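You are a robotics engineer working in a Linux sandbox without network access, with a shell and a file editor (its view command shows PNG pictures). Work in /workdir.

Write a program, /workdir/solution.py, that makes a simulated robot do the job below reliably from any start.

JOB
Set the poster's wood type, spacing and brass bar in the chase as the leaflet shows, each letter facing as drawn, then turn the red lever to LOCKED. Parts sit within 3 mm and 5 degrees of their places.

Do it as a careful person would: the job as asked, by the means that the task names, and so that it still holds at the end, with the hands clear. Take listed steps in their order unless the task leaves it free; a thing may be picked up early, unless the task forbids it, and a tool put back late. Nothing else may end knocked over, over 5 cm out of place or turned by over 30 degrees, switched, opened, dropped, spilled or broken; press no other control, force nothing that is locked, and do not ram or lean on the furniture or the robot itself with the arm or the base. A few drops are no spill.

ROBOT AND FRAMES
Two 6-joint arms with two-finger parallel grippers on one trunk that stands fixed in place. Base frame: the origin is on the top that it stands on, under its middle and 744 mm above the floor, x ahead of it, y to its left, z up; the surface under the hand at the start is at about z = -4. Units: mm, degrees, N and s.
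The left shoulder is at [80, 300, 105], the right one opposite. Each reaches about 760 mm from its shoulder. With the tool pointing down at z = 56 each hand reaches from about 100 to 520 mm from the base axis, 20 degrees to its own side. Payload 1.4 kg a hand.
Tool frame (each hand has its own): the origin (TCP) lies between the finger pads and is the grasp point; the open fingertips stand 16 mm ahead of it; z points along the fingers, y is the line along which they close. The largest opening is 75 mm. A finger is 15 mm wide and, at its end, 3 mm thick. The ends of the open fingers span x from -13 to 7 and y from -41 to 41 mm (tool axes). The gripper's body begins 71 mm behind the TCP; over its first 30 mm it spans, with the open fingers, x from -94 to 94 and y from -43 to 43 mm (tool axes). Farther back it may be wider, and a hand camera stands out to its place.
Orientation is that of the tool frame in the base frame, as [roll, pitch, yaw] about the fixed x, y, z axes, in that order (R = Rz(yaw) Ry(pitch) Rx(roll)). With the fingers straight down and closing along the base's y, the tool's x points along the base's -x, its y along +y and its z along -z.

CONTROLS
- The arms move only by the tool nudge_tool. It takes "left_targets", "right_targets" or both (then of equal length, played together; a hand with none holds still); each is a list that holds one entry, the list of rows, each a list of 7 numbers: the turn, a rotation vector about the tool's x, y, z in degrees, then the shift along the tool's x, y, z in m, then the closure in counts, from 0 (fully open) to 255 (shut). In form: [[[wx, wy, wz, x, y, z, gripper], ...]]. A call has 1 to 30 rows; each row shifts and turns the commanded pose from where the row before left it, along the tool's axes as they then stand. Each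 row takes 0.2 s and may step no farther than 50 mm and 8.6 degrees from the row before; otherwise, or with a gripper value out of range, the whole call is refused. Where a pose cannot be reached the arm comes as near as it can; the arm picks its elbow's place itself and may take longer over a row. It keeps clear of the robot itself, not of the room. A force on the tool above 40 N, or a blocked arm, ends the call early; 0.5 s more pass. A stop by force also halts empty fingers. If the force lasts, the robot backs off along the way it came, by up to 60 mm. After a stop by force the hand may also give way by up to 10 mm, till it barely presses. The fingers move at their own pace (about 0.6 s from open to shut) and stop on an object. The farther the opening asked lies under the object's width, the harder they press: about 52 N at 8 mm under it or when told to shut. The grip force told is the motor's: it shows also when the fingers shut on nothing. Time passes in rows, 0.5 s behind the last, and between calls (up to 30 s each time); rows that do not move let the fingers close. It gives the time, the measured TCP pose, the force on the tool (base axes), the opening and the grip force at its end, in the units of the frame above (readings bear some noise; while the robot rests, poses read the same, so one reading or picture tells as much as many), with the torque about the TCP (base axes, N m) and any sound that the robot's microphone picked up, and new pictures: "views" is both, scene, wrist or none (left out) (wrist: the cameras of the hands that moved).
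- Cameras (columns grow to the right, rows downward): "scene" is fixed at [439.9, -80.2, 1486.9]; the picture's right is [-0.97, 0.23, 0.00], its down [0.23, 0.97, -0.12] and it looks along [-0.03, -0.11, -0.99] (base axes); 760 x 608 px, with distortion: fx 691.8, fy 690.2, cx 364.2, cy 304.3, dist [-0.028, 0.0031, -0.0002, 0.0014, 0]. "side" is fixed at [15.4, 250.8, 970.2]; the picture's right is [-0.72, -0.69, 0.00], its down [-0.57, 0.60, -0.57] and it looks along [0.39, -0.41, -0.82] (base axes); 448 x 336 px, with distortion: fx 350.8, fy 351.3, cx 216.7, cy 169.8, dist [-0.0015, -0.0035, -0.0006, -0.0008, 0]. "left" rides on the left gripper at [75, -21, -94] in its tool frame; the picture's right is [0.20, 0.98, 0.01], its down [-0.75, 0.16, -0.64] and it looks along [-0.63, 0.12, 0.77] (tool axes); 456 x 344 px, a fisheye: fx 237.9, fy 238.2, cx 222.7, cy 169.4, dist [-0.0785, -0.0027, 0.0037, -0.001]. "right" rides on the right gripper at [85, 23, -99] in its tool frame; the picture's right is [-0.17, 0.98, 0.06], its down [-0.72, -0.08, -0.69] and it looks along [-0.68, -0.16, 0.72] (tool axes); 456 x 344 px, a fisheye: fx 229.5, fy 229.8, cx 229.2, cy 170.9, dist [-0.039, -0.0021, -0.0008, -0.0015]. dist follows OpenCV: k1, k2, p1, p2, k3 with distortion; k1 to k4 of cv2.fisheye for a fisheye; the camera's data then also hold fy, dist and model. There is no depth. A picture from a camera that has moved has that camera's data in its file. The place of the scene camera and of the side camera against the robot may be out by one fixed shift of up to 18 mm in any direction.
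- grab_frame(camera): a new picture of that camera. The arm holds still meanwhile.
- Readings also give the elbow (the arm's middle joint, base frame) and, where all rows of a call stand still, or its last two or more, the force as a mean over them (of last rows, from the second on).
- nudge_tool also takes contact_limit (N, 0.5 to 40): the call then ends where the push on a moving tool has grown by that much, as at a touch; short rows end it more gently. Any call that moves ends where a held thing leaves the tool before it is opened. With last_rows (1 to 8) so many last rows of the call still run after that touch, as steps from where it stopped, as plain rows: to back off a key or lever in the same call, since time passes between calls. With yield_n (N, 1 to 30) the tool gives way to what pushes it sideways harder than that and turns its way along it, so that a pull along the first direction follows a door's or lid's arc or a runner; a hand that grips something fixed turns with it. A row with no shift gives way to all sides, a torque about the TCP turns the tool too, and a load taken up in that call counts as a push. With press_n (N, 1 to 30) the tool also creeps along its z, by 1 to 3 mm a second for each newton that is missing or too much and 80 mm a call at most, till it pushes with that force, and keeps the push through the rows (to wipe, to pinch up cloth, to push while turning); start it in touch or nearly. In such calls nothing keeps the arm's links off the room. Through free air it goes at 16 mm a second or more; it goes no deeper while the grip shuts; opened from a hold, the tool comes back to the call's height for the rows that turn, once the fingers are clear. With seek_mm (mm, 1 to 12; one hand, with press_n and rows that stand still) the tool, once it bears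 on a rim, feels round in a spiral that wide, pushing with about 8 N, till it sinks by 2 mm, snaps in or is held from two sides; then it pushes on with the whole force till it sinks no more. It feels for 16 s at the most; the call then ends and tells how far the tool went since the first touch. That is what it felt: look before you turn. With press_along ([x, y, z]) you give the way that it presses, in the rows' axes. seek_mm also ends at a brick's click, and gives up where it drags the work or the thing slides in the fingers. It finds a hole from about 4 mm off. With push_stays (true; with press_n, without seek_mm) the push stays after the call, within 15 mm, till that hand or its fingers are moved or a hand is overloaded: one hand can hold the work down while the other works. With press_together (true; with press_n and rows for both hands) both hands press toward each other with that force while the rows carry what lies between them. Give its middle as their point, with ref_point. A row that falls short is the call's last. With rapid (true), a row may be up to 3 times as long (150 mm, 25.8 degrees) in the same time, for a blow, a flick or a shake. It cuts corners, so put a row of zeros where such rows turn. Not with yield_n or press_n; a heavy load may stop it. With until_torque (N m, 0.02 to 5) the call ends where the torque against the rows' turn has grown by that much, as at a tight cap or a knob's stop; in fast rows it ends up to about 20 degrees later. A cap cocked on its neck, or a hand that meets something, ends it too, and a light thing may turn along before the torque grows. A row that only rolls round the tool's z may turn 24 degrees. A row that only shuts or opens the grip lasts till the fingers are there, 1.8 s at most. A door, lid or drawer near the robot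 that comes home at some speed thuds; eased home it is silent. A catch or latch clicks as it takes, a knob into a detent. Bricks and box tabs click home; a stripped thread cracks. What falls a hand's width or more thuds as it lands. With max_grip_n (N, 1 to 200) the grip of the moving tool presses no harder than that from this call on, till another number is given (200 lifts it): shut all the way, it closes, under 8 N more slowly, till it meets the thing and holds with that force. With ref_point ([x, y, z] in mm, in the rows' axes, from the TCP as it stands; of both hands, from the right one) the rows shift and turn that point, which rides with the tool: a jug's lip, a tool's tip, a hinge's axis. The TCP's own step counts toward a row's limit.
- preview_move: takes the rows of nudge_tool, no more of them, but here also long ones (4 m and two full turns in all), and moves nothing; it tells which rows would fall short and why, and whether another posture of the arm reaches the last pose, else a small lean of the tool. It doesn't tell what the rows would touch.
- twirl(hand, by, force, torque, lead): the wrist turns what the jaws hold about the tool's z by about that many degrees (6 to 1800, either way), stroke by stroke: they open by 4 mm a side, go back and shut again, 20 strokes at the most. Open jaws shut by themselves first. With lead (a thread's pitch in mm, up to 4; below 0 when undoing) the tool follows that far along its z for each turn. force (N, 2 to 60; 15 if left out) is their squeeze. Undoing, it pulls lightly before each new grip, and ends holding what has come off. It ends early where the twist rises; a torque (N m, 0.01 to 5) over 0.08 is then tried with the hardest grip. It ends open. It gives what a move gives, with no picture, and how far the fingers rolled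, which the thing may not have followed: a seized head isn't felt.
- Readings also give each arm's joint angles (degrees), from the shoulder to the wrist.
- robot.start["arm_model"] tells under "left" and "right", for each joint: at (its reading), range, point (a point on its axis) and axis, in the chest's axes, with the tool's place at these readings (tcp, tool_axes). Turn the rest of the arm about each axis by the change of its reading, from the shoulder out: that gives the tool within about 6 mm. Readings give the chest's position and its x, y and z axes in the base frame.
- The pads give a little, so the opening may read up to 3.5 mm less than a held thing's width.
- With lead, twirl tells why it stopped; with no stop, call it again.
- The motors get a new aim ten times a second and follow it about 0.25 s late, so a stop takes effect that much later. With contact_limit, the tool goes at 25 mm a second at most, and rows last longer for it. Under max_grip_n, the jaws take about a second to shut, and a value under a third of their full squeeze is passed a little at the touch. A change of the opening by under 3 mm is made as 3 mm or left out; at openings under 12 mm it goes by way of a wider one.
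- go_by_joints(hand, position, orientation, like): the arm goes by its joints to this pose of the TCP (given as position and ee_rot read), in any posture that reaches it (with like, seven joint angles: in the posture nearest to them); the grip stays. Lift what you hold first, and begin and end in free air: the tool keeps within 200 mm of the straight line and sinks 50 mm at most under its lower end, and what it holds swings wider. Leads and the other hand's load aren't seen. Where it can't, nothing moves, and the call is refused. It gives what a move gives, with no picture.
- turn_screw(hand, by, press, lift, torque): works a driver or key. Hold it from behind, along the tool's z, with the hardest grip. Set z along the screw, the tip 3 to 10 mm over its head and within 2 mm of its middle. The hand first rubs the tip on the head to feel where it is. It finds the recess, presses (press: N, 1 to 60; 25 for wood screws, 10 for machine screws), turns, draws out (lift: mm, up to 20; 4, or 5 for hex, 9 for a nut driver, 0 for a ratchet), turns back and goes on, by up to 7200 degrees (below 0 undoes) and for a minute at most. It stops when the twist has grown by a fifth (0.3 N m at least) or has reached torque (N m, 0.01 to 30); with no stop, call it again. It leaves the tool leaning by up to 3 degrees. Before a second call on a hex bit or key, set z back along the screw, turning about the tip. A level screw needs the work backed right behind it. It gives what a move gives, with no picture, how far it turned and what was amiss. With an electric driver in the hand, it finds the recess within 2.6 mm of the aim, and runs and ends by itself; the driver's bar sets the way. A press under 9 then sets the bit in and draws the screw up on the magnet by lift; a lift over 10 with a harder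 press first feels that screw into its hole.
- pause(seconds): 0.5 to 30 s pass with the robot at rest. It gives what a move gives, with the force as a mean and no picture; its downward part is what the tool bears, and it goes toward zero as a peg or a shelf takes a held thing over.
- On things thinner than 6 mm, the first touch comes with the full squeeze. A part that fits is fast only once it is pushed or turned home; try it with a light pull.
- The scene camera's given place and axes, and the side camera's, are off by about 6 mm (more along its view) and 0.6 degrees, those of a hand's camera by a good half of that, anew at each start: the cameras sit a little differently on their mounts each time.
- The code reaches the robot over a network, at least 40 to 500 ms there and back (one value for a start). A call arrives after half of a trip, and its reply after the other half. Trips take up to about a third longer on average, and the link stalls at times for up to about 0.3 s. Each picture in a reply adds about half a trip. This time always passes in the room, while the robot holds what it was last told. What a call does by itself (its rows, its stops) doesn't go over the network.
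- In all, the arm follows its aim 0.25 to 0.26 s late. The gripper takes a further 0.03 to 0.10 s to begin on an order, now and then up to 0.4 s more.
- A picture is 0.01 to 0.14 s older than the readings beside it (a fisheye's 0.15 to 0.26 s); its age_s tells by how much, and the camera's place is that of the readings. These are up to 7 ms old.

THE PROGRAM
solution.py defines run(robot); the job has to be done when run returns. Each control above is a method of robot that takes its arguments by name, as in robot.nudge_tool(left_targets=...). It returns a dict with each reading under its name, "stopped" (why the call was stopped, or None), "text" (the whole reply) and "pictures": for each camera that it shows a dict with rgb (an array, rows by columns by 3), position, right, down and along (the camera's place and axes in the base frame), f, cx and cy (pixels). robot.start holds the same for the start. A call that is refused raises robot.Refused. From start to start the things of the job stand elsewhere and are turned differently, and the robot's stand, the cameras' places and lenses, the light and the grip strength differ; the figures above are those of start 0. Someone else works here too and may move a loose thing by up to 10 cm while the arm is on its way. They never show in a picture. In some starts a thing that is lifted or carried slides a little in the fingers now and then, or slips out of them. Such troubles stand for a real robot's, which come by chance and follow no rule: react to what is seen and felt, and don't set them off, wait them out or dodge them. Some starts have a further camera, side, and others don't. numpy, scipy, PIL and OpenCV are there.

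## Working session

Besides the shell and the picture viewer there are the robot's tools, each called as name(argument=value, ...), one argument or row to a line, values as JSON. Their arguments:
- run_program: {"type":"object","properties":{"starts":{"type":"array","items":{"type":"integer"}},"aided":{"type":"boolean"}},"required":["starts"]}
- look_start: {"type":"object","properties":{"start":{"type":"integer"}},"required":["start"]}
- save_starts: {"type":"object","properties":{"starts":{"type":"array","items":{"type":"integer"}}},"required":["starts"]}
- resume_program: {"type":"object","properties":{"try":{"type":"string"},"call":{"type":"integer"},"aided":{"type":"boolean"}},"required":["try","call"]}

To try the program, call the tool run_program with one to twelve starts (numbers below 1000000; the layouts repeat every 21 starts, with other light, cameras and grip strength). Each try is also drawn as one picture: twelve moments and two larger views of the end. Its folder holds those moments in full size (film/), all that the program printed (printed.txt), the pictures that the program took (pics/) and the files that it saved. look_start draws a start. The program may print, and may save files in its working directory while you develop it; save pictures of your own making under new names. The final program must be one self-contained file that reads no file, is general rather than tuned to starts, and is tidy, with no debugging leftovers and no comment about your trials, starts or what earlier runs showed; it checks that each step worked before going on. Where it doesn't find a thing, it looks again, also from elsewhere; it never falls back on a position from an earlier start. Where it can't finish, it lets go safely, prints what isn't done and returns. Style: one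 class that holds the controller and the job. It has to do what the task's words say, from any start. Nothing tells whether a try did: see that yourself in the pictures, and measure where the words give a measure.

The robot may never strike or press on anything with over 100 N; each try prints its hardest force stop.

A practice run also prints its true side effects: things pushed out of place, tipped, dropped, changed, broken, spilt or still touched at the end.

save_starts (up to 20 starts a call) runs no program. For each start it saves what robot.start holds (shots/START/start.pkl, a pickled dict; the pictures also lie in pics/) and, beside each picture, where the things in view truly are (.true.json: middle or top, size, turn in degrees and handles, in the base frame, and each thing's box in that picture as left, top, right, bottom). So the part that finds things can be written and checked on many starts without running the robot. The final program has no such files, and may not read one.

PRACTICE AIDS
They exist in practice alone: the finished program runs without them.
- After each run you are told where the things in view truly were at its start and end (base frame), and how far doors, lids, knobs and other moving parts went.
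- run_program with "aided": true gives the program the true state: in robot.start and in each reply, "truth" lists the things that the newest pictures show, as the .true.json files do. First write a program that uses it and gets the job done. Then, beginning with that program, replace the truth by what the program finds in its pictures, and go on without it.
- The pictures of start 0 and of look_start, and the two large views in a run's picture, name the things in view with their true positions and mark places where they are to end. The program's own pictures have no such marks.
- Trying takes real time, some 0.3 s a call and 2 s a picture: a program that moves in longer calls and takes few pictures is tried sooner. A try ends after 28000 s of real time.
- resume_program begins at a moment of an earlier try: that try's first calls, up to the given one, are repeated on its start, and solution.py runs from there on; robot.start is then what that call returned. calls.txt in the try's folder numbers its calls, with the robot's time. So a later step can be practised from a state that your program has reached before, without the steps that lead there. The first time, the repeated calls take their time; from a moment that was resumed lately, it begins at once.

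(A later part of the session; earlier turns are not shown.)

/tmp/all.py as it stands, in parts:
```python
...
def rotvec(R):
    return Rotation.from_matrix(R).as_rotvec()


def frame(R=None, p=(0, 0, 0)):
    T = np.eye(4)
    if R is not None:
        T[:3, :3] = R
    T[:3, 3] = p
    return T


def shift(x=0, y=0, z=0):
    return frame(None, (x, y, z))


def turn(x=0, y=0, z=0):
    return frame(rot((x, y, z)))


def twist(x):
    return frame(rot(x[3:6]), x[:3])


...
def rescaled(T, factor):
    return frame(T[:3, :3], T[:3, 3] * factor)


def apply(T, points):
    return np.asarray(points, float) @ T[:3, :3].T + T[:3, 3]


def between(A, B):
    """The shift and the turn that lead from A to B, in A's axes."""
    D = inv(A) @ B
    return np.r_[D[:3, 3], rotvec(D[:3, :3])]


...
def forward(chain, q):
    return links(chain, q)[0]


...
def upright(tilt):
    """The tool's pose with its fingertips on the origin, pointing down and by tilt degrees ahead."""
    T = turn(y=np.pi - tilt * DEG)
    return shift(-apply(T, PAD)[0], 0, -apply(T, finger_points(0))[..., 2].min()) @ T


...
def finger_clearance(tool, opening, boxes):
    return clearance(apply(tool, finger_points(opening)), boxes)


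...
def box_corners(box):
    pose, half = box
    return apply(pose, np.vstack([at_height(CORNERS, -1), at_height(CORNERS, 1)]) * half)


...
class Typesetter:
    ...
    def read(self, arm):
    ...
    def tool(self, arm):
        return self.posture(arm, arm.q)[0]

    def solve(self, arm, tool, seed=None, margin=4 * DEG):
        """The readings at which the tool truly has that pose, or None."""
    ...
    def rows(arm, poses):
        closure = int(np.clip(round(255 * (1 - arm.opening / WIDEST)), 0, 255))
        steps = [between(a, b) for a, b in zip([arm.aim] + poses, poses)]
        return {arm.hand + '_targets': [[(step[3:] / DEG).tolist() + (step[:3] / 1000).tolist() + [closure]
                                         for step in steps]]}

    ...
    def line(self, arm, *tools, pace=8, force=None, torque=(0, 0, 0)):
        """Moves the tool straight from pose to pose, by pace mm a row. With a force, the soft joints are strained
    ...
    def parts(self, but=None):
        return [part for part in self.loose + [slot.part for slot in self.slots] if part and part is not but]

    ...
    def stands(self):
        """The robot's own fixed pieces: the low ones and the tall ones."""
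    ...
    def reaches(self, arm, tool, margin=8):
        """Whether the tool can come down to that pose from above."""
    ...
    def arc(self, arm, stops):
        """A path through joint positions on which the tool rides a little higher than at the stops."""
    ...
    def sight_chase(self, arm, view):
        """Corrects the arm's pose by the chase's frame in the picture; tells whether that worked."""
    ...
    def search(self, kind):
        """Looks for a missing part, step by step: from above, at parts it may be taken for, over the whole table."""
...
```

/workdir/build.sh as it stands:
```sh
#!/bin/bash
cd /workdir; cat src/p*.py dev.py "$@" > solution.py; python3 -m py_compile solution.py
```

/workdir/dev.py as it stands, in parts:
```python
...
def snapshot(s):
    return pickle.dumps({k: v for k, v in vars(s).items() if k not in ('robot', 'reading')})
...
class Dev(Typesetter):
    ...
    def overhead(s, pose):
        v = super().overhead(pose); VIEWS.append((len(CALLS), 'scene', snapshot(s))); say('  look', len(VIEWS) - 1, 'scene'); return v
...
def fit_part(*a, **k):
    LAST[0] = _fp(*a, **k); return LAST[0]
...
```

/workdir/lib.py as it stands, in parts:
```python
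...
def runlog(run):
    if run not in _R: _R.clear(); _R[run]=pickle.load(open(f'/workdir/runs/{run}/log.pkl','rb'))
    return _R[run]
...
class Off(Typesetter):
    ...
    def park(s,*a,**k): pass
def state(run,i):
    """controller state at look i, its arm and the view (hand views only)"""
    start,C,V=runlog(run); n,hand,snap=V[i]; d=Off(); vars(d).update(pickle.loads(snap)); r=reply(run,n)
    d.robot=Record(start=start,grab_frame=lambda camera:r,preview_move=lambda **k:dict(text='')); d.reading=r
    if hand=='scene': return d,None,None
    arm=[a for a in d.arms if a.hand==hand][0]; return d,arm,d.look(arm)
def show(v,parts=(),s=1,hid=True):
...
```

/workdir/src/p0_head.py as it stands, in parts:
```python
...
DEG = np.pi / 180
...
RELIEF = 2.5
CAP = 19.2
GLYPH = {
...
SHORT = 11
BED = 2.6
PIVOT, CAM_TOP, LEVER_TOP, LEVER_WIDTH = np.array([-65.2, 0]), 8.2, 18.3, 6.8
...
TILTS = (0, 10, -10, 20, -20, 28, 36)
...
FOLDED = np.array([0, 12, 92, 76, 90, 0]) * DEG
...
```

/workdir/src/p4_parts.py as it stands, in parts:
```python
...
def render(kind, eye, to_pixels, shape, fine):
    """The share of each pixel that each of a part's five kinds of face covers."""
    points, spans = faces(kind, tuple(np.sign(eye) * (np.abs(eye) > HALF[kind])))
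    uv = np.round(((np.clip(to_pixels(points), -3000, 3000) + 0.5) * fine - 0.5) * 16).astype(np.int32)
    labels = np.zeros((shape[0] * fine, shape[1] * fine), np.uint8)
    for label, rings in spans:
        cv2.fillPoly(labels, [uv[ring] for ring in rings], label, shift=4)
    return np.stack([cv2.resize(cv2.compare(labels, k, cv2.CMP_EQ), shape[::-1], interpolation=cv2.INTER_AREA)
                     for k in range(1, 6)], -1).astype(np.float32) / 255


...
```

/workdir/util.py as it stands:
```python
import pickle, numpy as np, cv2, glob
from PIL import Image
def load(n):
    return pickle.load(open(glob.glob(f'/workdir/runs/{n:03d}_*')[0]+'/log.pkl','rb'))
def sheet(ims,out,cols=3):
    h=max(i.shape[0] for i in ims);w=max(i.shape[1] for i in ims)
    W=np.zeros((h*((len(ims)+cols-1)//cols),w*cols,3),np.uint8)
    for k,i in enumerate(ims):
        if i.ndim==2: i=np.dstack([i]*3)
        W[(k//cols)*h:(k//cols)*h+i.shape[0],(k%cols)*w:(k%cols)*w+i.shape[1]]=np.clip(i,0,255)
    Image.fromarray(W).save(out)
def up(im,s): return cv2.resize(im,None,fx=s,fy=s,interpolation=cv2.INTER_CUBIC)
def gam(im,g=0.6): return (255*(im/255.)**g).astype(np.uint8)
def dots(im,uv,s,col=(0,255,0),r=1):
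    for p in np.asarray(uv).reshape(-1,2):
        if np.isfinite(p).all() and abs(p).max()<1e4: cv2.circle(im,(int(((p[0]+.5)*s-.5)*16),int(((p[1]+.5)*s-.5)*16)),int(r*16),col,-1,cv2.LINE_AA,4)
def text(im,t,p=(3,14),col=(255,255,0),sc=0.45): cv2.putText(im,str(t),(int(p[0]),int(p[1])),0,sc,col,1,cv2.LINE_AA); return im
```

run_program(
  starts=[0,2],
)

```text
start 0: the program ran to its end; ended at 210 s after 82 calls; force stops 0; side effects: none; picture: runs/008_start0/film.png
truly, at the start (base frame, mm): poster letter p middle [569.0, -585.0, 8.0], turned -178.0 degrees; poster letter r middle [349.0, 126.0, 8.0], turned -49.0 degrees; poster letter i middle [199.0, -48.0, 8.0], turned 46.0 degrees; poster letter n middle [587.0, -511.0, 8.0], turned -57.0 degrees; poster letter t middle [326.0, -387.0, 8.0], turned 172.0 degrees; narrow spacing block middle [466.0, 90.0, 4.0], turned 88.0 degrees; reglet strip middle [376.0, -614.0, 4.0], turned -130.0 degrees; poster letter f middle [301.0, 171.0, 8.0], turned 124.0 degrees; poster letter a middle [303.0, -45.0, 8.0], turned -178.0 degrees; poster letter i middle [141.0, -281.0, 8.0], turned -63.0 degrees; poster letter r middle [128.0, -483.0, 8.0], turned 111.0 degrees; wide spacing block middle [126.0, -18.0, 4.0], turned 0.0 degrees; reglet strip middle [380.0, -496.0, 4.0], turned 178.0 degrees; poster letter m middle [264.0, -391.0, 8.0], turned -76.0 degrees; poster letter a middle [220.0, -712.0, 8.0], turned 159.0 degrees; poster letter y middle [222.0, 56.0, 8.0], turned -136.0 degrees
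truly, at the end (base frame, mm): poster letter p middle [569.0, -585.0, 8.0], turned -178.0 degrees; poster letter r middle [349.0, 126.0, 8.0], turned -49.0 degrees; poster letter i middle [199.0, -48.0, 8.0], turned 46.0 degrees; poster letter n middle [587.0, -511.0, 8.0], turned -57.0 degrees; poster letter t middle [326.0, -387.0, 8.0], turned 172.0 degrees; narrow spacing block middle [466.0, 90.0, 4.0], turned 88.0 degrees; reglet strip middle [376.0, -614.0, 4.0], turned -130.0 degrees; poster letter f middle [301.0, 171.0, 8.0], turned 124.0 degrees; poster letter a middle [303.0, -45.0, 8.0], turned -178.0 degrees; poster letter i middle [141.0, -281.0, 8.0], turned -63.0 degrees; poster letter r middle [128.0, -483.0, 8.0], turned 111.0 degrees; wide spacing block middle [126.0, -18.0, 4.0], turned 0.0 degrees; reglet strip middle [380.0, -496.0, 4.0], turned 178.0 degrees; poster letter m middle [264.0, -391.0, 8.0], turned -76.0 degrees; poster letter a middle [220.0, -712.0, 8.0], turned 159.0 degrees; poster letter y middle [222.0, 56.0, 8.0], turned -136.0 degrees
Stopped: the right arm is held up. Not set: narrow, T, N, I, R, P, reglet, F, A, I, R, wide, reglet, 9, narrow, Y, A, M, bar. The lever is not locked.

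start 2: the program ran to its end; ended at 615 s after 313 calls; force stops 0; side effects: none; picture: runs/008_start2/film.png
truly, at the start (base frame, mm): poster letter p middle [366.0, -21.0, 3.0], turned -17.0 degrees; poster letter r middle [254.0, -19.0, 3.0], turned 5.0 degrees; poster letter i middle [149.0, 443.0, 3.0], turned 165.0 degrees; poster letter n middle [82.0, -42.0, 3.0], turned 162.0 degrees; poster letter t middle [440.0, 325.0, 3.0], turned -166.0 degrees; narrow spacing block middle [425.0, 64.0, -1.0], turned -137.0 degrees; reglet strip middle [447.0, 439.0, -1.0], turned -90.0 degrees; poster letter f middle [127.0, 192.0, 3.0], turned -110.0 degrees; poster letter a middle [305.0, -265.0, 3.0], turned 49.0 degrees; poster letter i middle [320.0, 327.0, 3.0], turned 178.0 degrees; poster letter r middle [499.0, 410.0, 3.0], turned -179.0 degrees; wide spacing block middle [341.0, 54.0, -1.0], turned 166.0 degrees; reglet strip middle [218.0, -139.0, -1.0], turned -151.0 degrees; poster letter m middle [336.0, 430.0, 3.0], turned 10.0 degrees; poster letter a middle [249.0, 47.0, 3.0], turned -125.0 degrees; poster letter y middle [305.0, 544.0, 3.0], turned 133.0 degrees
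truly, at the end (base frame, mm): poster letter p middle [407.0, 136.0, 8.0], turned -93.0 degrees; poster letter r middle [408.0, 164.0, 8.0], turned -93.0 degrees; poster letter i middle [149.0, 443.0, 3.0], turned 165.0 degrees; poster letter n middle [411.0, 209.0, 8.0], turned 87.0 degrees; poster letter t middle [412.0, 239.0, 8.0], turned -93.0 degrees; narrow spacing block middle [413.0, 261.0, 4.0], turned 87.0 degrees; reglet strip middle [383.0, 198.0, 4.0], turned 87.0 degrees; poster letter f middle [127.0, 192.0, 3.0], turned -110.0 degrees; poster letter a middle [305.0, -265.0, 3.0], turned 49.0 degrees; poster letter i middle [409.0, 186.0, 8.0], turned 87.0 degrees; poster letter r middle [499.0, 410.0, 3.0], turned -179.0 degrees; wide spacing block middle [341.0, 54.0, -1.0], turned 166.0 degrees; reglet strip middle [218.0, -139.0, -1.0], turned -151.0 degrees; poster letter m middle [336.0, 430.0, 3.0], turned 10.0 degrees; poster letter a middle [249.0, 47.0, 3.0], turned -125.0 degrees; poster letter y middle [305.0, 544.0, 3.0], turned 133.0 degrees
Stopped: the right arm fell short. Not set: F, A, I, R, wide, reglet, 9, narrow, Y, A, M, bar. The lever is not locked.
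```

```bash
cd /workdir; grep -n "TROUBLE\|PLAN" runs/008_start0/log.txt | cut -c1-200; tail -8 runs/008_start0/log.txt | cut -c1-250; echo; grep "TROUBLE\|PLAN\|INSPECT\|LOAD\|DOWN\|PUSHED\|time" runs/008_start2/log.txt | cut -c1-150
```

```text
94:56 PLAN narrow (142.7 311.2 5.0 y81.1 t0.1) ('right', 0, 28, '2.8', array([ 3.45,  0.  , 15.55]), False) 0.3s t 130.4
101:61 TROUBLE the narrow is not where it was
103:62 PLAN narrow (-243.4 -294.3 5.0 y106.8 t0.1) ('right', 2, 0, '0.0', array([ 0.5 ,  0.  , 13.74]), False) 0.0s t 185.5
105:65 TROUBLE the right arm is held up
107:66 PLAN narrow (-243.4 -294.3 5.0 y106.8 t0.1) ('right', 2, 0, '0.0', array([ 0.5 ,  0.  , 13.74]), False) 0.0s t 197.7
109:68 TROUBLE the right arm is held up
111:69 PLAN narrow (-243.4 -294.3 5.0 y106.8 t0.1) ('right', 2, 0, '0.0', array([ 0.5 ,  0.  , 13.74]), False) 0.0s t 200.0
113:71 TROUBLE the right arm is held up
115:72 PLAN narrow (-243.4 -294.3 5.0 y106.8 t0.1) ('right', 2, 0, '0.0', array([ 0.5 ,  0.  , 13.74]), False) 0.0s t 202.1
117:74 TROUBLE the right arm is held up
119:75 PLAN narrow (-243.4 -294.3 5.0 y106.8 t0.1) ('right', 2, 0, '0.0', array([ 0.5 ,  0.  , 13.74]), False) 0.0s t 204.4
121:77 TROUBLE the right arm is held up
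75       mv r 1 T (-237.6 -315.1 76.1 y-73.8 t0.2) [ 2.72 -8.94  8.03] dq [ 0.09  1.55 -3.8   2.06 -0.09  0.39] bias [-0.    2.2  -4.4   2.31 -0.14  0.4 ] w 74.9 [-0.8, 3.5, -1.4] 
75 PLAN narrow (-243.4 -294.3 5.0 y106.8 t0.1) ('right', 2, 0, '0.0', array([ 0.5 ,  0.  , 13.74]), False) 0.0s t 204.4
77       mv r 2  (-240.4 -304.7 68.9 y-73.6 t0.3) [ 2.78 -9.95  8.1 ] dq [ 0.13  2.07 -4.32  2.48  0.05  0.55] bias [-0.    2.2  -4.4   2.31 -0.14  0.4 ] w 74.9 [0.8, -2.4, 0.8] 
77 TROUBLE the right arm is held up
78       mv r 1 T (-238.5 -312.0 76.8 y-73.9 t0.1) [ 2.87 -7.08  7.92] dq [ 0.26  1.16 -3.28  1.93  0.01  0.36] bias [-0.    2.2  -4.4   2.31 -0.14  0.4 ] w 74.9 [-1.9, 2.7, -1.2] 
80       mv r 8  (-449.5 -256.3 126.2 y-124.2 t3.9) [-2.86 -6.27  7.94] dq [ 0.17  1.76 -3.93  2.38 -0.1   0.46] bias [-0.17  0.44 -0.46 -0.07 -0.04 -0.06] w 74.9 [1.2, 2.2, -1.9] 
82       mv l 1  (-345.5 815.8 120.0 y115.2 t1.9) [ 1.37 -0.98 -1.7 ] dq [ 0.14  0.05  0.41 -0.05 -0.01  0.14] bias [-0.09 -0.02 -0.22  0.05  0.12  0.19] w 74.9 [0.8, -0.3, 0.2] 
82 time 152 in calls 95 sim 210.2

56 PLAN narrow (111.5 -129.8 4.5 y47.1 t0.1) ('left', 0, 0, '0.0', array([ 0.5 ,  0.  , 13.92]), False) 0.1s t 153.1
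59  INSPECT narrow (113.0 -128.8 4.5 y46.2 t0.0) dz 6.7
68  LOAD narrow [ 1.31 -0.03  0.03] [ 0.08 -0.8  -0.12] mis 0.19 hue 0.15 shown 0.87 ok w -0.8
72  DOWN narrow [ 0.04 -5.06 -5.53] [-0.94  0.05  0.23]
76 PLAN T (113.7 129.5 8.6 y-162.9 t0.7) ('left', 2, 0, '0.0', array([ 0.5 ,  0.  , 14.99]), False) 0.2s t 221.3
79  INSPECT T (113.4 133.0 8.6 y-163.3 t0.0) dz 6.0
89  LOAD T [0.3  0.01 2.35] [-0.64 -2.28 -0.22] mis 0.06 hue 0.06 shown 0.89 ok w -0.8
96  DOWN T [-1.38 -2.58 -2.13] [-0.16  1.19 -0.33]
100 PLAN N (-223.5 -251.2 8.6 y162.1 t0.3) ('left', 2, -10, '1.0', array([-0.46,  0.  , 15.43]), False) 0.2s t 262.7
103  INSPECT N (-224.8 -253.6 8.6 y164.4 t0.0) dz 6.3
113  LOAD N [-0.21  0.6   3.21] [-0.29  5.13  0.19] mis 0.10 hue 0.09 shown 0.89 ok w -0.5
118  DOWN N [ 2.4  -0.96 -2.89] [-0.48 -0.04 -0.36]
122 PLAN I (-4.1 125.1 8.6 y-1.6 t0.1) ('left', 0, 10, '1.0', array([ 1.56,  0.  , 15.99]), False) 0.2s t 302.3
125  INSPECT I (-3.5 128.1 8.6 y1.0 t0.0) dz 7.4
133  LOAD I [-2.71  0.42  2.98] [ 0.49 -4.16 -0.27] mis 0.09 hue 0.10 shown 0.87 ok w -0.8
137  DOWN I [ 0.26 -1.76 -0.74] [-0.29 -0.09  0.23]
141 PLAN R (-53.9 -220.2 8.6 y8.6 t0.2) ('left', 0, 0, '0.0', array([ 0.5 ,  0.  , 14.99]), False) 0.1s t 334.5
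144  INSPECT R (-51.5 -221.1 8.6 y8.4 t0.0) dz 9.0
151  LOAD R [-1.    0.3   3.97] [-0.35  4.39  0.63] mis 0.12 hue 0.12 shown 0.88 ok w -0.5
158  DOWN R [ 1.24  1.18 -0.87] [-0.11  0.52  0.09]
162 PLAN P (57.3 -216.7 8.6 y-12.8 t0.5) ('left', 0, 10, '1.0', array([ 1.56,  0.  , 15.99]), False) 0.1s t 373.5
165  INSPECT P (60.9 -219.0 8.6 y-13.1 t0.0) dz 5.5
176  LOAD P [-2.08 -0.25  2.38] [ 0.37  3.   -0.09] mis 0.08 hue 0.06 shown 0.89 ok w -0.5
181  DOWN P [-0.87 -0.64 -0.46] [-0.55  0.47 -0.01]
192  PUSHED narrow -0.3
198  PUSHED T 0.7
206  PUSHED N 1.2
213  PUSHED I 1.0
220  PUSHED R 1.2
226  PUSHED P 1.8
231 PLAN reglet (116.1 250.9 4.5 y94.1 t2.4) ('left', 0, 0, '0.0', array([ 0.5 ,  0.  , 13.92]), False) 0.0s t 479.7
235  INSPECT reglet (113.6 247.9 4.5 y93.3 t0.0) dz 2.5
247  LOAD reglet [-1.25  0.06  2.88] [-0.08  1.05  0.15] mis 0.12 hue 0.09 shown 0.80 ok w -1.0
253  DOWN reglet [ 0.25 -3.99 -0.07] [-1.17  0.97 -0.26]
262  PUSHED reglet 1.7
268  PUSHED reglet 2.1
273 PLAN F (-189.5 -17.4 8.6 y-107.4 t0.2) ('left', 0, 0, '0.0', array([ 0.5 ,  0.  , 14.99]), False) 0.2s t 557.1
278 TROUBLE no clear way for the left arm
279 PLAN F (-189.5 -17.4 8.6 y-107.4 t0.2) ('left', 0, 10, '1.0', array([ 1.56,  0.  , 15.99]), False) 0.2s t 560.9
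284 TROUBLE no clear way for the left arm
285 PLAN F (-189.5 -17.4 8.6 y-107.4 t0.2) ('left', 0, -10, '1.0', array([-0.46,  0.  , 15.43]), False) 0.3s t 564.3
290 TROUBLE no clear way for the left arm
291 PLAN F (-189.5 -17.4 8.6 y-107.4 t0.2) ('left', 0, -20, '2.0', array([-1.5,  0. , 15.5]), False) 0.3s t 567.6
296 TROUBLE no clear way for the left arm
297 PLAN F (-189.5 -17.4 8.6 y-107.4 t0.2) ('right', 2, 20, '2.0', array([ 2.89,  0.  , 16.56]), False) 0.4s t 571.0
304  INSPECT F (-190.9 -16.0 8.6 y-108.5 t0.0) dz 5.0
305 TROUBLE the right arm fell short
313 time 395 in calls 330 sim 614.3
```

```bash
cd /workdir && sed -n 94,105p runs/008_start0/log.txt | cut -c1-230; echo; awk '$1>=57 && $1<=76' runs/008_start2/log.txt | cut -c1-190;  awk '$1>=301 && $1<=305' runs/008_start2/log.txt | cut -c1-400
```

```text
56 PLAN narrow (142.7 311.2 5.0 y81.1 t0.1) ('right', 0, 28, '2.8', array([ 3.45,  0.  , 15.55]), False) 0.3s t 130.4
60       mv r 37  (139.5 309.9 62.2 y81.6 t27.9) [-2.    2.16 -0.24] dq [ 0.4  -1.72  3.48 -1.92  0.26 -0.15] bias [-0.02  1.96 -3.94  2.02 -0.21  0.42] w 74.9 [-4.1, -3.2, -0.1] 
61       mv r 2  (139.5 310.1 62.3 y81.6 t28.0) [0.03 0.12 0.19] dq [-0.01 -0.24  0.45 -0.29 -0.07  0.02] bias [-0.    2.2  -4.4   2.31 -0.14  0.4 ] w 74.9 [-2.5, -3.2, -1.3] 
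61   look 16 right
61    refit narrow [ 4.86 -1.96  0.54] [0.77 0.51 0.31] mis 0.81 hue 1.01 shown 1.00 BAD
61    refit R [9.84 2.93 5.79] [-0.85 -0.27  4.7 ] mis 0.16 hue 0.24 shown 0.98 ok
61   take_in 18 gone R(32.1 357.3 9.5 y-54.8 t1.1) new N(39.2 366.5 9.5 y125.1 t2.5)
61 TROUBLE the narrow is not where it was
62       mv r 1 T (140.6 310.3 64.8 y81.6 t28.2) [ 1.75 -0.6   2.51] dq [-0.15  0.62 -1.76  0.82  0.04 -0.01] bias [-0.    2.2  -4.4   2.31 -0.14  0.4 ] w 74.9 [-4.0, -3.9, -0.1] 
62 PLAN narrow (-243.4 -294.3 5.0 y106.8 t0.1) ('right', 2, 0, '0.0', array([ 0.5 ,  0.  , 13.74]), False) 0.0s t 185.5
65       mv r 31  (-240.2 -305.8 70.3 y-73.3 t0.2) [  2.93 -10.98   9.51] dq [ 0.24  1.85 -4.45  2.41  0.22  0.42] bias [-0.    2.2  -4.4   2.31 -0.14  0.4 ] w 74.9 [1.3, 1.2, 1.2] 
65 TROUBLE the right arm is held up

58       mv l 25  (111.5 -127.6 64.1 y47.4 t0.3) [-1.    0.64  3.6 ] dq [-0.1  -0.41 -0.1   0.49 -0.2   0.03] bias [-0.01  0.48 -0.38 -0.12 -0.09 -0.07] w 75.0 [-2.7, 2.9, -1.3] 
59       mv l 2  (111.5 -128.0 64.3 y47.4 t0.3) [-0.08 -0.4   0.19] dq [ 0.04 -0.09  0.1  -0.11 -0.03  0.04] bias [-0.05  0.56 -0.48 -0.01 -0.06 -0.11] w 75.0 [-2.6, 1.8, 0.1] 
59   look 16 left
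59    refit narrow [ 1.75 -0.45 -6.7 ] [ 0.48  0.08 -0.97] mis 0.07 hue 0.06 shown 1.00 ok
59   take_in 19 gone new
59  INSPECT narrow (113.0 -128.8 4.5 y46.2 t0.0) dz 6.7
60       mv l 5  (112.9 -128.7 37.4 y46.3 t0.4) [-0.47 -0.24  0.93] dq [-0.05 -0.49  0.64 -0.47 -0.27  0.13] bias [-0.    1.05 -1.12  0.46  0.21 -0.25] w 57.0 [2.4, -1.1, 0.9] 
61       mv l 3  (114.6 -128.8 20.5 y45.9 t0.1) [ 1.22 -0.3   2.09] dq [-0.02  0.13 -0.71  0.49  0.01 -0.24] bias [ 0.02  0.92 -0.41 -0.02  0.2  -0.01] w 57.0 [2.8, -1.3, 2.5] 
62       mv l 1  (114.1 -129.9 20.1 y46.0 t0.2) [ 0.68 -1.42  1.67] dq [ 0.13  0.03 -0.45  0.23 -0.02  0.01] bias [-0.11  0.89  0.04 -0.25  0.21 -0.02] w 57.0 [2.2, -0.7, 1.2] 
63       mv l 1  (114.0 -129.3 19.2 y46.1 t0.1) [1.18 0.09 0.7 ] dq [-0.11  0.14 -0.38  0.18 -0.08 -0.02] bias [-0.    0.76  0.42 -0.43  0.29  0.  ] w 57.0 [1.9, -2.1, 1.4] 
64       mv l 3 T (113.6 -129.0 18.3 y46.1 t0.2) [-0.43  0.19 -0.81] dq [ 0.02 -0.2   0.52 -0.44  0.06  0.02] bias [-0.    0.76  0.42 -0.43  0.29  0.  ] w 40.0 [-0.1, -0.8, 2.0] 
65       mv l 6  (111.3 -127.4 51.5 y46.0 t1.4) [ -1.96   2.16 -11.56] dq [-0.11  1.27  0.58 -0.3   0.09 -0.1 ] bias [ 0.11 -0.51 -0.16 -0.14  0.2   0.1 ] w 40.0 [-3.0, 0.4, -3.4] 
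67       mv l 22  (80.8 53.8 64.3 y-89.9 t0.2) [ 1.1  -0.16  1.29] dq [ 0.02 -0.02 -0.27  0.05  0.08  0.15] bias [ 0.09 -0.49  0.11 -0.19  0.12 -0.05] w 40.0 [3.8, -1.4, 0.4] 
68       mv l 2  (80.7 53.9 64.2 y-89.9 t0.2) [-0.11  0.09 -0.1 ] dq [-0.01 -0.02  0.05 -0.03 -0.   -0.01] bias [ 0.1  -0.47  0.06 -0.16  0.12 -0.04] w 40.0 [2.7, -1.3, -0.6] 
68   look 17 left
68    edges chase_edges 209 0.96 [0.52 1.2  1.64] [-0.03 -0.22 -0.04]
68  LOAD narrow [ 1.31 -0.03  0.03] [ 0.08 -0.8  -0.12] mis 0.19 hue 0.15 shown 0.87 ok w -0.8
69       mv l 2  (79.4 52.8 53.6 y-89.9 t0.3) [-0.24 -1.13  2.6 ] dq [ 0.16 -0.4  -0.1   0.21 -0.06  0.26] bias [-0.06 -0.08  0.17 -0.37  0.19 -0.3 ] w 40.0 [1.0, -0.4, 0.5] 
70       mv l 1  (79.8 53.8 51.9 y-90.3 t0.2) [ 0.19 -0.21  0.9 ] dq [ 0.04 -0.21  0.06 -0.02  0.   -0.26] bias [-0.09  0.13  0.11 -0.35  0.18 -0.04] w 40.0 [0.0, -0.5, 0.7] 
71       mv l 4  (80.5 54.4 25.4 y-90.1 t0.2) [0.8  0.39 0.44] dq [-0.09 -0.05 -0.04 -0.08  0.   -0.19] bias [-0.01  0.18  0.14 -0.27  0.18  0.15] w 40.0 [-0.2, 0.4, 0.4] 
72       mv l 3 T (74.8 53.9 15.5 y-89.8 t0.9) [-0.81 -0.08  0.65] dq [ 0.33 -0.34  0.42 -0.27  0.59  0.33] bias [-0.01  0.18  0.14 -0.27  0.18  0.15] w 40.0 [-2.6, 0.1, 2.7] 
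72  DOWN narrow [ 0.04 -5.06 -5.53] [-0.94  0.05  0.23]
73       mv l 1 T (75.2 54.0 15.9 y-89.8 t0.8) [0.39 0.31 0.39] dq [-0.05 -0.05 -0.02 -0.02  0.02 -0.05] bias [-0.01  0.18  0.14 -0.27  0.18  0.15] w 40.0 [0.6, -0.6, 1.7] 
74       mv l 3 T (73.9 54.1 16.3 y-89.8 t1.1) [-0.91  0.34  0.81] dq [-0.05 -0.1  -0.06  0.35 -0.05 -0.04] bias [-0.01  0.18  0.14 -0.27  0.18  0.15] w 49.0 [0.2, 0.6, -0.5] 
75       mv l 7  (72.6 54.6 62.6 y-89.7 t1.6) [-1.32  0.62 -3.71] dq [-0.01  0.3   0.51 -0.38  0.1   0.09] bias [ 0.   -0.12 -0.37  0.11  0.08  0.05] w 49.0 [-0.1, 0.7, -0.9] 
76       mv l 2  (72.9 54.5 63.5 y-89.7 t1.3) [0.31 0.01 0.89] dq [-0.04 -0.18  0.01 -0.05 -0.05 -0.04] bias [ 0.04  0.06 -0.38  0.16  0.13  0.09] w 75.0 [0.2, 0.9, -0.7] 
76   look 18 left
76    edges chase_edges 223 0.99 [-0.04 -0.22 -0.47] [-0.05  0.23  0.1 ]
76    refit narrow [-1.4   1.19 -2.59] [-0.33 -0.26  0.45] mis 0.04 hue 0.04 shown 1.00 ok
76 PLAN T (113.7 129.5 8.6 y-162.9 t0.7) ('left', 2, 0, '0.0', array([ 0.5 ,  0.  , 14.99]), False) 0.2s t 221.3
303       mv r 30  (-184.4 -22.9 63.9 y72.1 t19.9) [ 3.91 -2.4  -3.2 ] dq [-0.46 -0.18  1.01 -0.51 -0.01 -0.18] bias [ 0.16  0.8  -1.55  0.8   0.08  0.11] w 75.0 [-0.2, -4.4, -0.9] 
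304       mv r 2  (-185.1 -22.4 64.0 y72.2 t19.9) [-0.74  0.48  0.08] dq [ 0.09  0.12 -0.22  0.1  -0.   -0.01] bias [ 0.07  0.69 -1.34  0.7   0.09  0.12] w 75.0 [-0.6, -4.5, -1.6] 
304   look 41 right
304    refit F [-0.88 -1.74 -4.98] [ 1.21 -1.49 -1.06] mis 0.03 hue 0.03 shown 1.00 ok
304   take_in 12 gone new
304  INSPECT F (-190.9 -16.0 8.6 y-108.5 t0.0) dz 5.0
305       mv r 4  (-187.8 -17.9 56.8 y71.8 t20.2) [ 4.06  0.92 13.7 ] dq [-0.49 -0.1  -2.9   2.72 -0.22 -0.73] bias [0. 0. 0. 0. 0. 0.] w 57.0 [2.0, 3.0, 1.3]  right hand out of reach, approached as far as the arm can: row 3 (row 3: the arm would meet the robot's body; short by 5.0 mm and 0.0 degrees)
305 TROUBLE the right arm fell short
```

```bash
cd /workdir && cat > vw.py <<'E'
from lib import *
import sys
run=sys.argv[1]; V=runlog(run)[2]; ims=[]
for n in map(int,sys.argv[2:]):
    i=min(range(len(V)),key=lambda k:abs(V[k][0]-n)); d,arm,v=state(run,i)
    if arm is None:
        v=d.overhead(rescaled(d.scene,d.scale)); d2=state(run,min(i+1,len(V)-1))[0]; ims.append(show(v,d2.parts())); continue
    if norm(d.tool(arm)[:2,3])<130: d.sight_chase(arm,v)
    ps=d.parts()+([Record(kind=arm.load.kind,pose=d.tool(arm)@arm.load.seat)] if arm.load else [])
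    ims.append(text(show(v,ps,hid=False)[:270,30:430].copy(),V[i][0]))
sheet(ims,'v/a.png',min(3,len(ims)))
E
python3 vw.py 008_start2 59 68 76 89 176 231; cp v/a.png v/b.png; python3 vw.py 008_start0 61
```

```text
(no output)
```

View /workdir/v/b.png

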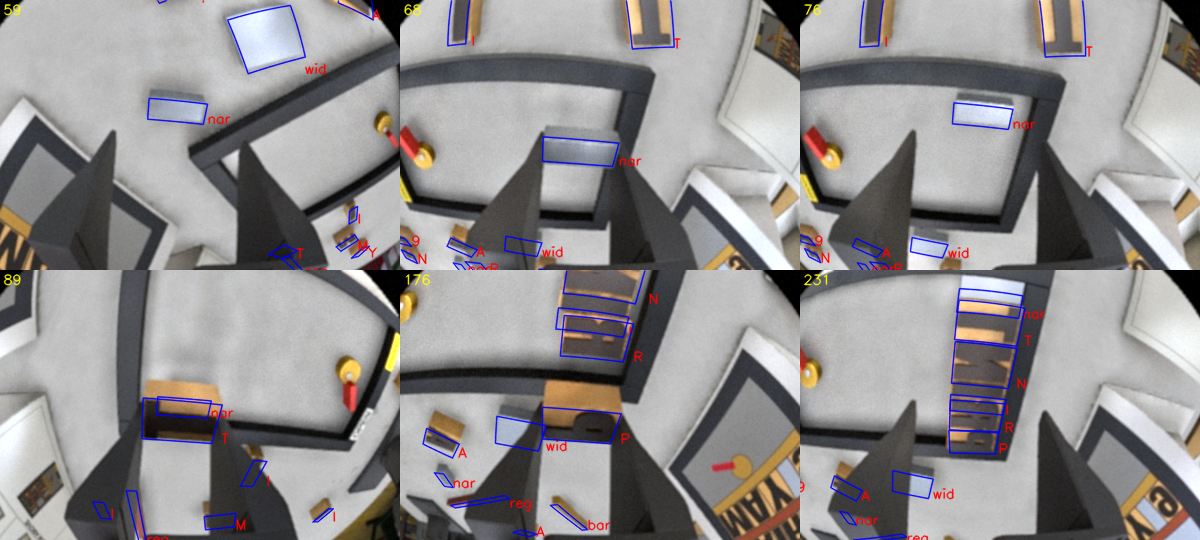

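View /workdir/v/a.png

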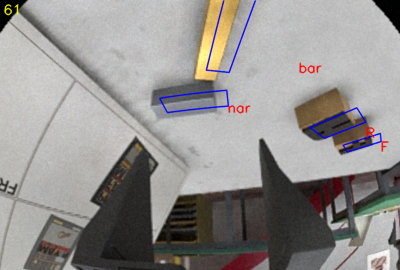

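```bash
cd /workdir && cat > c3.py <<'E'
from lib import *
run='008_start2'; V=runlog(run)[2]; ims=[]
for n in (79,103,144,59):
    i=min(range(len(V)),key=lambda k:abs(V[k][0]-n)); d,arm,v=state(run,i)
    part=min(d.loose,key=lambda p:norm((p.pose-d.tool(arm))[:2,3]))
    ok=d.sight_chase(arm,v); print(d.scale,ok,arm.fix[:3,3],between(arm.given_mount,arm.mount)[:3])
    g=shift(z=-2.3)@part.pose
    f=fit_part(v,part.kind,g,(6,6,20,.01,.01,.1),(3,2,1.5,1,.7,.7,.7,.7,.7)); print(part.kind,between(g,f.pose)[:3],f.misfit)
    f=fit_part(v,part.kind,g,(6,6,.01,.01,.01,.1),(3,2,1.5,1,.7,.7,.7)); print(f.misfit)
    ims+=[up(np.hstack([f.d.seen*190,f.d.drawn*190,128+(f.d.seen-f.d.drawn)*400]),2.2)]
sheet(ims,'v/a.png',2)
E
python3 c3.py; python3 - <<'E'
import json
for s in (0,2):
  try:
    t=json.load(open(f'/workdir/shots/{s}/pics/000_scene.true.json')); t=t if isinstance(t,list) else t.get('things',t)
    print([(x['name'][-8:],x['size'],x['foot_top_z']) for x in t[:7]])
  except Exception as e: print(e)
E
```

```text
1.0206314317090364 True [ 0.26 -2.4   2.81] [-1.03  2.28  0.07]
T [-0.77 -0.5  -1.82] 0.02797877
0.030279428
1.0206314317090364 True [ 2.22 -1.2   1.91] [-1.03  2.28  0.07]
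N [ 0.53  1.94 -5.36] 0.026954407
0.046008855
1.0206314317090364 True [ 1.17 -4.63  4.36] [-1.03  2.28  0.07]
R [ 2.95 -5.86 -0.82] 0.042421717
0.04151283
1.0206314317090364 True [-0.08 -0.81  0.73] [-1.03  2.28  0.07]
narrow [-0.22 -0.76 -3.88] 0.07196075
0.07560145
[('letter p', [29.0, 46.0, 25.0], [-4.0, 21.0]), ('letter r', [32.0, 46.0, 25.0], [-4.0, 21.0]), ('letter i', [16.0, 46.0, 25.0], [-4.0, 21.0]), ('letter n', [36.0, 46.0, 25.0], [-4.0, 21.0]), ('letter t', [31.0, 46.0, 25.0], [-4.0, 21.0]), ('ng block', [19.0, 46.0, 16.0], [-4.0, 12.0]), ('et strip', [163.0, 14.0, 16.0], [-4.0, 12.0])]
[('letter p', [26.0, 41.0, 23.0], [-8.0, 14.0]), ('letter r', [29.0, 41.0, 23.0], [-8.0, 14.0]), ('letter i', [15.0, 41.0, 23.0], [-8.0, 14.0]), ('letter n', [32.0, 41.0, 23.0], [-8.0, 14.0]), ('letter t', [28.0, 41.0, 23.0], [-8.0, 14.0]), ('ng block', [17.0, 41.0, 15.0], [-8.0, 6.0]), ('et strip', [147.0, 12.0, 15.0], [-8.0, 6.0])]
```

View /workdir/v/a.png

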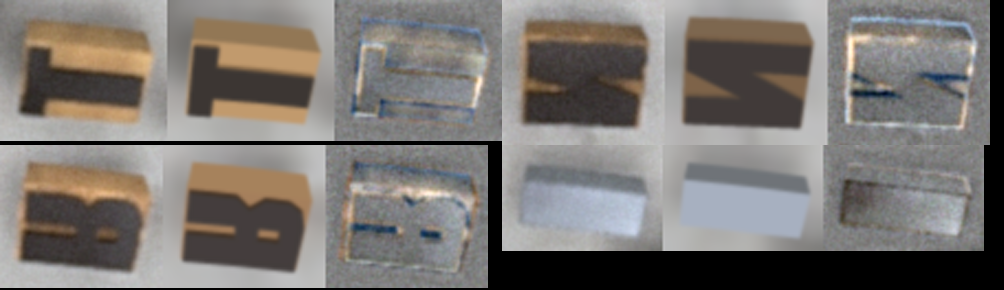

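```bash
cd /workdir && python3 - <<'E'
p='src/p0_head.py'; s=open(p).read()
s=s.replace("BED = 2.6","BED = 5.2").replace("CAP = 19.2","CAP = 19")
open(p,'w').write(s)
p='src/p4_parts.py'; s=open(p).read()
s=s.replace("""label, shift=4)
""","""label, shift=4)
    labels = cv2.erode(labels, None) if fine > 2 else labels
""")
open(p,'w').write(s)
E
sed -i 's/shift(z=-2.3)/shift(z=-2.6)/' c3.py; python3 c3.py | grep -v "^1.02\|^0\."
cat > x2.py <<'E'
def job(d):
    for a in d.arms: d.park(a)
    d.scene=np.eye(4); out=[]; r=np.random.default_rng(1)
    for arm in d.arms:
        n=0
        while n<230:
            p=(r.uniform(20,190),r.uniform(-500,500),5); yaw=r.uniform(-np.pi,np.pi); t=int(r.choice(TILTS)); T=shift(*p)@turn(z=yaw)@upright(t)
            if not d.reaches(arm,T,0) or finger_clearance(T,50,d.stands()[0])<2: continue
            if min(abs(p[1]-300),abs(p[1]+300),abs(p[1])+60)>170: continue
            qs=[d.solve(arm,shift(z=z)@T,margin=0) for z in (100,80,60,45,30,20,10,0)]
            if any(q is None for q in qs): continue
            path=d.arc(arm,[arm.q,FOLDED+np.array([1,0,0,0,0,1])*qs[0],qs[0]]); path=path[::-(len(path)//22+1)][::-1]+qs[1:]
            arm.opening=55; txt=d.robot.preview_move(**d.rows(arm,[forward(arm.chain,q) for q in path]))['text']
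            out.append((arm.hand,p,yaw,t,T,qs,len(path),txt.split('truth')[0])); n+=1
    pickle.dump((out,snapshot(d)),open('map.pkl','wb')); del CALLS[:]
E
./build.sh x2.py
cat > c4.py <<'E'
from lib import *
start,C,V=runlog('008_start2')
aim=None;o=[]
for n,(name,k,r) in enumerate(C):
    if name!='nudge_tool' or 'left_targets' not in k: continue
    rd=lambda r:frame(Rotation.from_euler('xyz',r['left_ee_rot'],degrees=True).as_matrix(),r['left_position'])
    if aim is None: aim=rd(start)
    for row in k['left_targets'][0]: aim=aim@twist(np.r_[np.array(row[3:6])*1000,np.radians(row[:3])])
    o.append(np.r_[(rd(r)-aim)[:3,3],rotvec(rd(r)[:3,:3]@aim[:3,:3].T)/DEG])
for c in np.array_split(np.array(o),6): print(np.median(c,0))
E
python3 c4.py
```

```text
T [ 0.37 -0.27  0.76] 0.027231976
N [ 1.19  2.   -3.34] 0.027057523
R [ 2.14 -5.95  1.26] 0.040918812
narrow [-1.45 -0.88 -1.18] 0.068353064
[-0.17 -0.26  2.44 -0.19 -0.12  0.  ]
[-1.49 -0.42  2.2  -0.09 -0.23 -0.07]
[-0.82 -1.03  2.39 -0.15 -0.27 -0.09]
[-1.31 -0.56  0.38  0.06 -0.12 -0.08]
[-1.65 -0.43 -1.54  0.31  0.04 -0.07]
[-2.08 -0.3  -1.16  0.37  0.36  0.11]
```

run_program(
  starts=[2],
)

```text
start 2: the program ran to its end; ended at 206 s after 462 calls; force stops 0; side effects: none; picture: runs/009_start2/film.png
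truly, at the start (base frame, mm): poster letter p middle [366.0, -21.0, 3.0], turned -17.0 degrees; poster letter r middle [254.0, -19.0, 3.0], turned 5.0 degrees; poster letter i middle [149.0, 443.0, 3.0], turned 165.0 degrees; poster letter n middle [82.0, -42.0, 3.0], turned 162.0 degrees; poster letter t middle [440.0, 325.0, 3.0], turned -166.0 degrees; narrow spacing block middle [425.0, 64.0, -1.0], turned -137.0 degrees; reglet strip middle [447.0, 439.0, -1.0], turned -90.0 degrees; poster letter f middle [127.0, 192.0, 3.0], turned -110.0 degrees; poster letter a middle [305.0, -265.0, 3.0], turned 49.0 degrees; poster letter i middle [320.0, 327.0, 3.0], turned 178.0 degrees; poster letter r middle [499.0, 410.0, 3.0], turned -179.0 degrees; wide spacing block middle [341.0, 54.0, -1.0], turned 166.0 degrees; reglet strip middle [218.0, -139.0, -1.0], turned -151.0 degrees; poster letter m middle [336.0, 430.0, 3.0], turned 10.0 degrees; poster letter a middle [249.0, 47.0, 3.0], turned -125.0 degrees; poster letter y middle [305.0, 544.0, 3.0], turned 133.0 degrees
truly, at the end (base frame, mm): poster letter p middle [366.0, -21.0, 3.0], turned -17.0 degrees; poster letter r middle [254.0, -19.0, 3.0], turned 5.0 degrees; poster letter i middle [149.0, 443.0, 3.0], turned 165.0 degrees; poster letter n middle [82.0, -42.0, 3.0], turned 162.0 degrees; poster letter t middle [440.0, 325.0, 3.0], turned -166.0 degrees; narrow spacing block middle [425.0, 64.0, -1.0], turned -137.0 degrees; reglet strip middle [447.0, 439.0, -1.0], turned -90.0 degrees; poster letter f middle [127.0, 192.0, 3.0], turned -110.0 degrees; poster letter a middle [305.0, -265.0, 3.0], turned 49.0 degrees; poster letter i middle [320.0, 327.0, 3.0], turned 178.0 degrees; poster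 letter r middle [499.0, 410.0, 3.0], turned -179.0 degrees; wide spacing block middle [341.0, 54.0, -1.0], turned 166.0 degrees; reglet strip middle [218.0, -139.0, -1.0], turned -151.0 degrees; poster letter m middle [336.0, 430.0, 3.0], turned 10.0 degrees; poster letter a middle [249.0, 47.0, 3.0], turned -125.0 degrees; poster letter y middle [305.0, 544.0, 3.0], turned 133.0 degrees
```

```bash
cd /workdir && cat > c5.py <<'E'
from lib import *
import re,collections
out,snap=pickle.load(open('runs/009_start2/map.pkl','rb')); d=Off(); vars(d).update(pickle.loads(snap))
print(collections.Counter(re.sub(r'[\d.]+','#',o[-1])[-150:] for o in out).most_common(4))
ims=[]
for arm in d.arms:
    im=np.full((290,1100,3),255,np.uint8); U=lambda p:(int(550-p[1]),int(240-p[0]))
    for b in d.stands()[0]: cv2.polylines(im,[np.array([U(p) for p in box_corners(b)[:4]])],True,(0,0,0))
    for h,p,yaw,t,T,qs,n,txt in out:
        if h!=arm.hand: continue
        bad='short' in txt; c=(255,0,0) if bad else (0,160,0)
        if bad:
            k=int(re.search(r'\d+',txt).group())-n+7
            if k<0: c=(0,0,255)
            else: text(im,(100,80,60,45,30,20,10,0)[k],np.add(U(p),(3,-3)),c,.35)
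        cv2.circle(im,U(p),2,c,-1); cv2.line(im,U(p),U(np.array(p)+.25*(apply(T,arm.mount[:3,3])-p)),c)
    ims.append(im)
sheet(ims,'v/a.png',1)
E
python3 c5.py
```

```text
[('every row is in reach', 310), ("l short: row #, #, #, #, # (row #: the arm would meet the robot's body; short by # mm and # degrees; no clear posture reaches the last pose from here)", 31), ('short by # mm and # degrees; no clear posture reaches the last pose from here; it does with the tool turned by [-#, #, #] degrees about the base axes)', 21), (' short by # mm and # degrees; no clear posture reaches the last pose from here; it does with the tool turned by [#, #, #] degrees about the base axes)', 18)]
```

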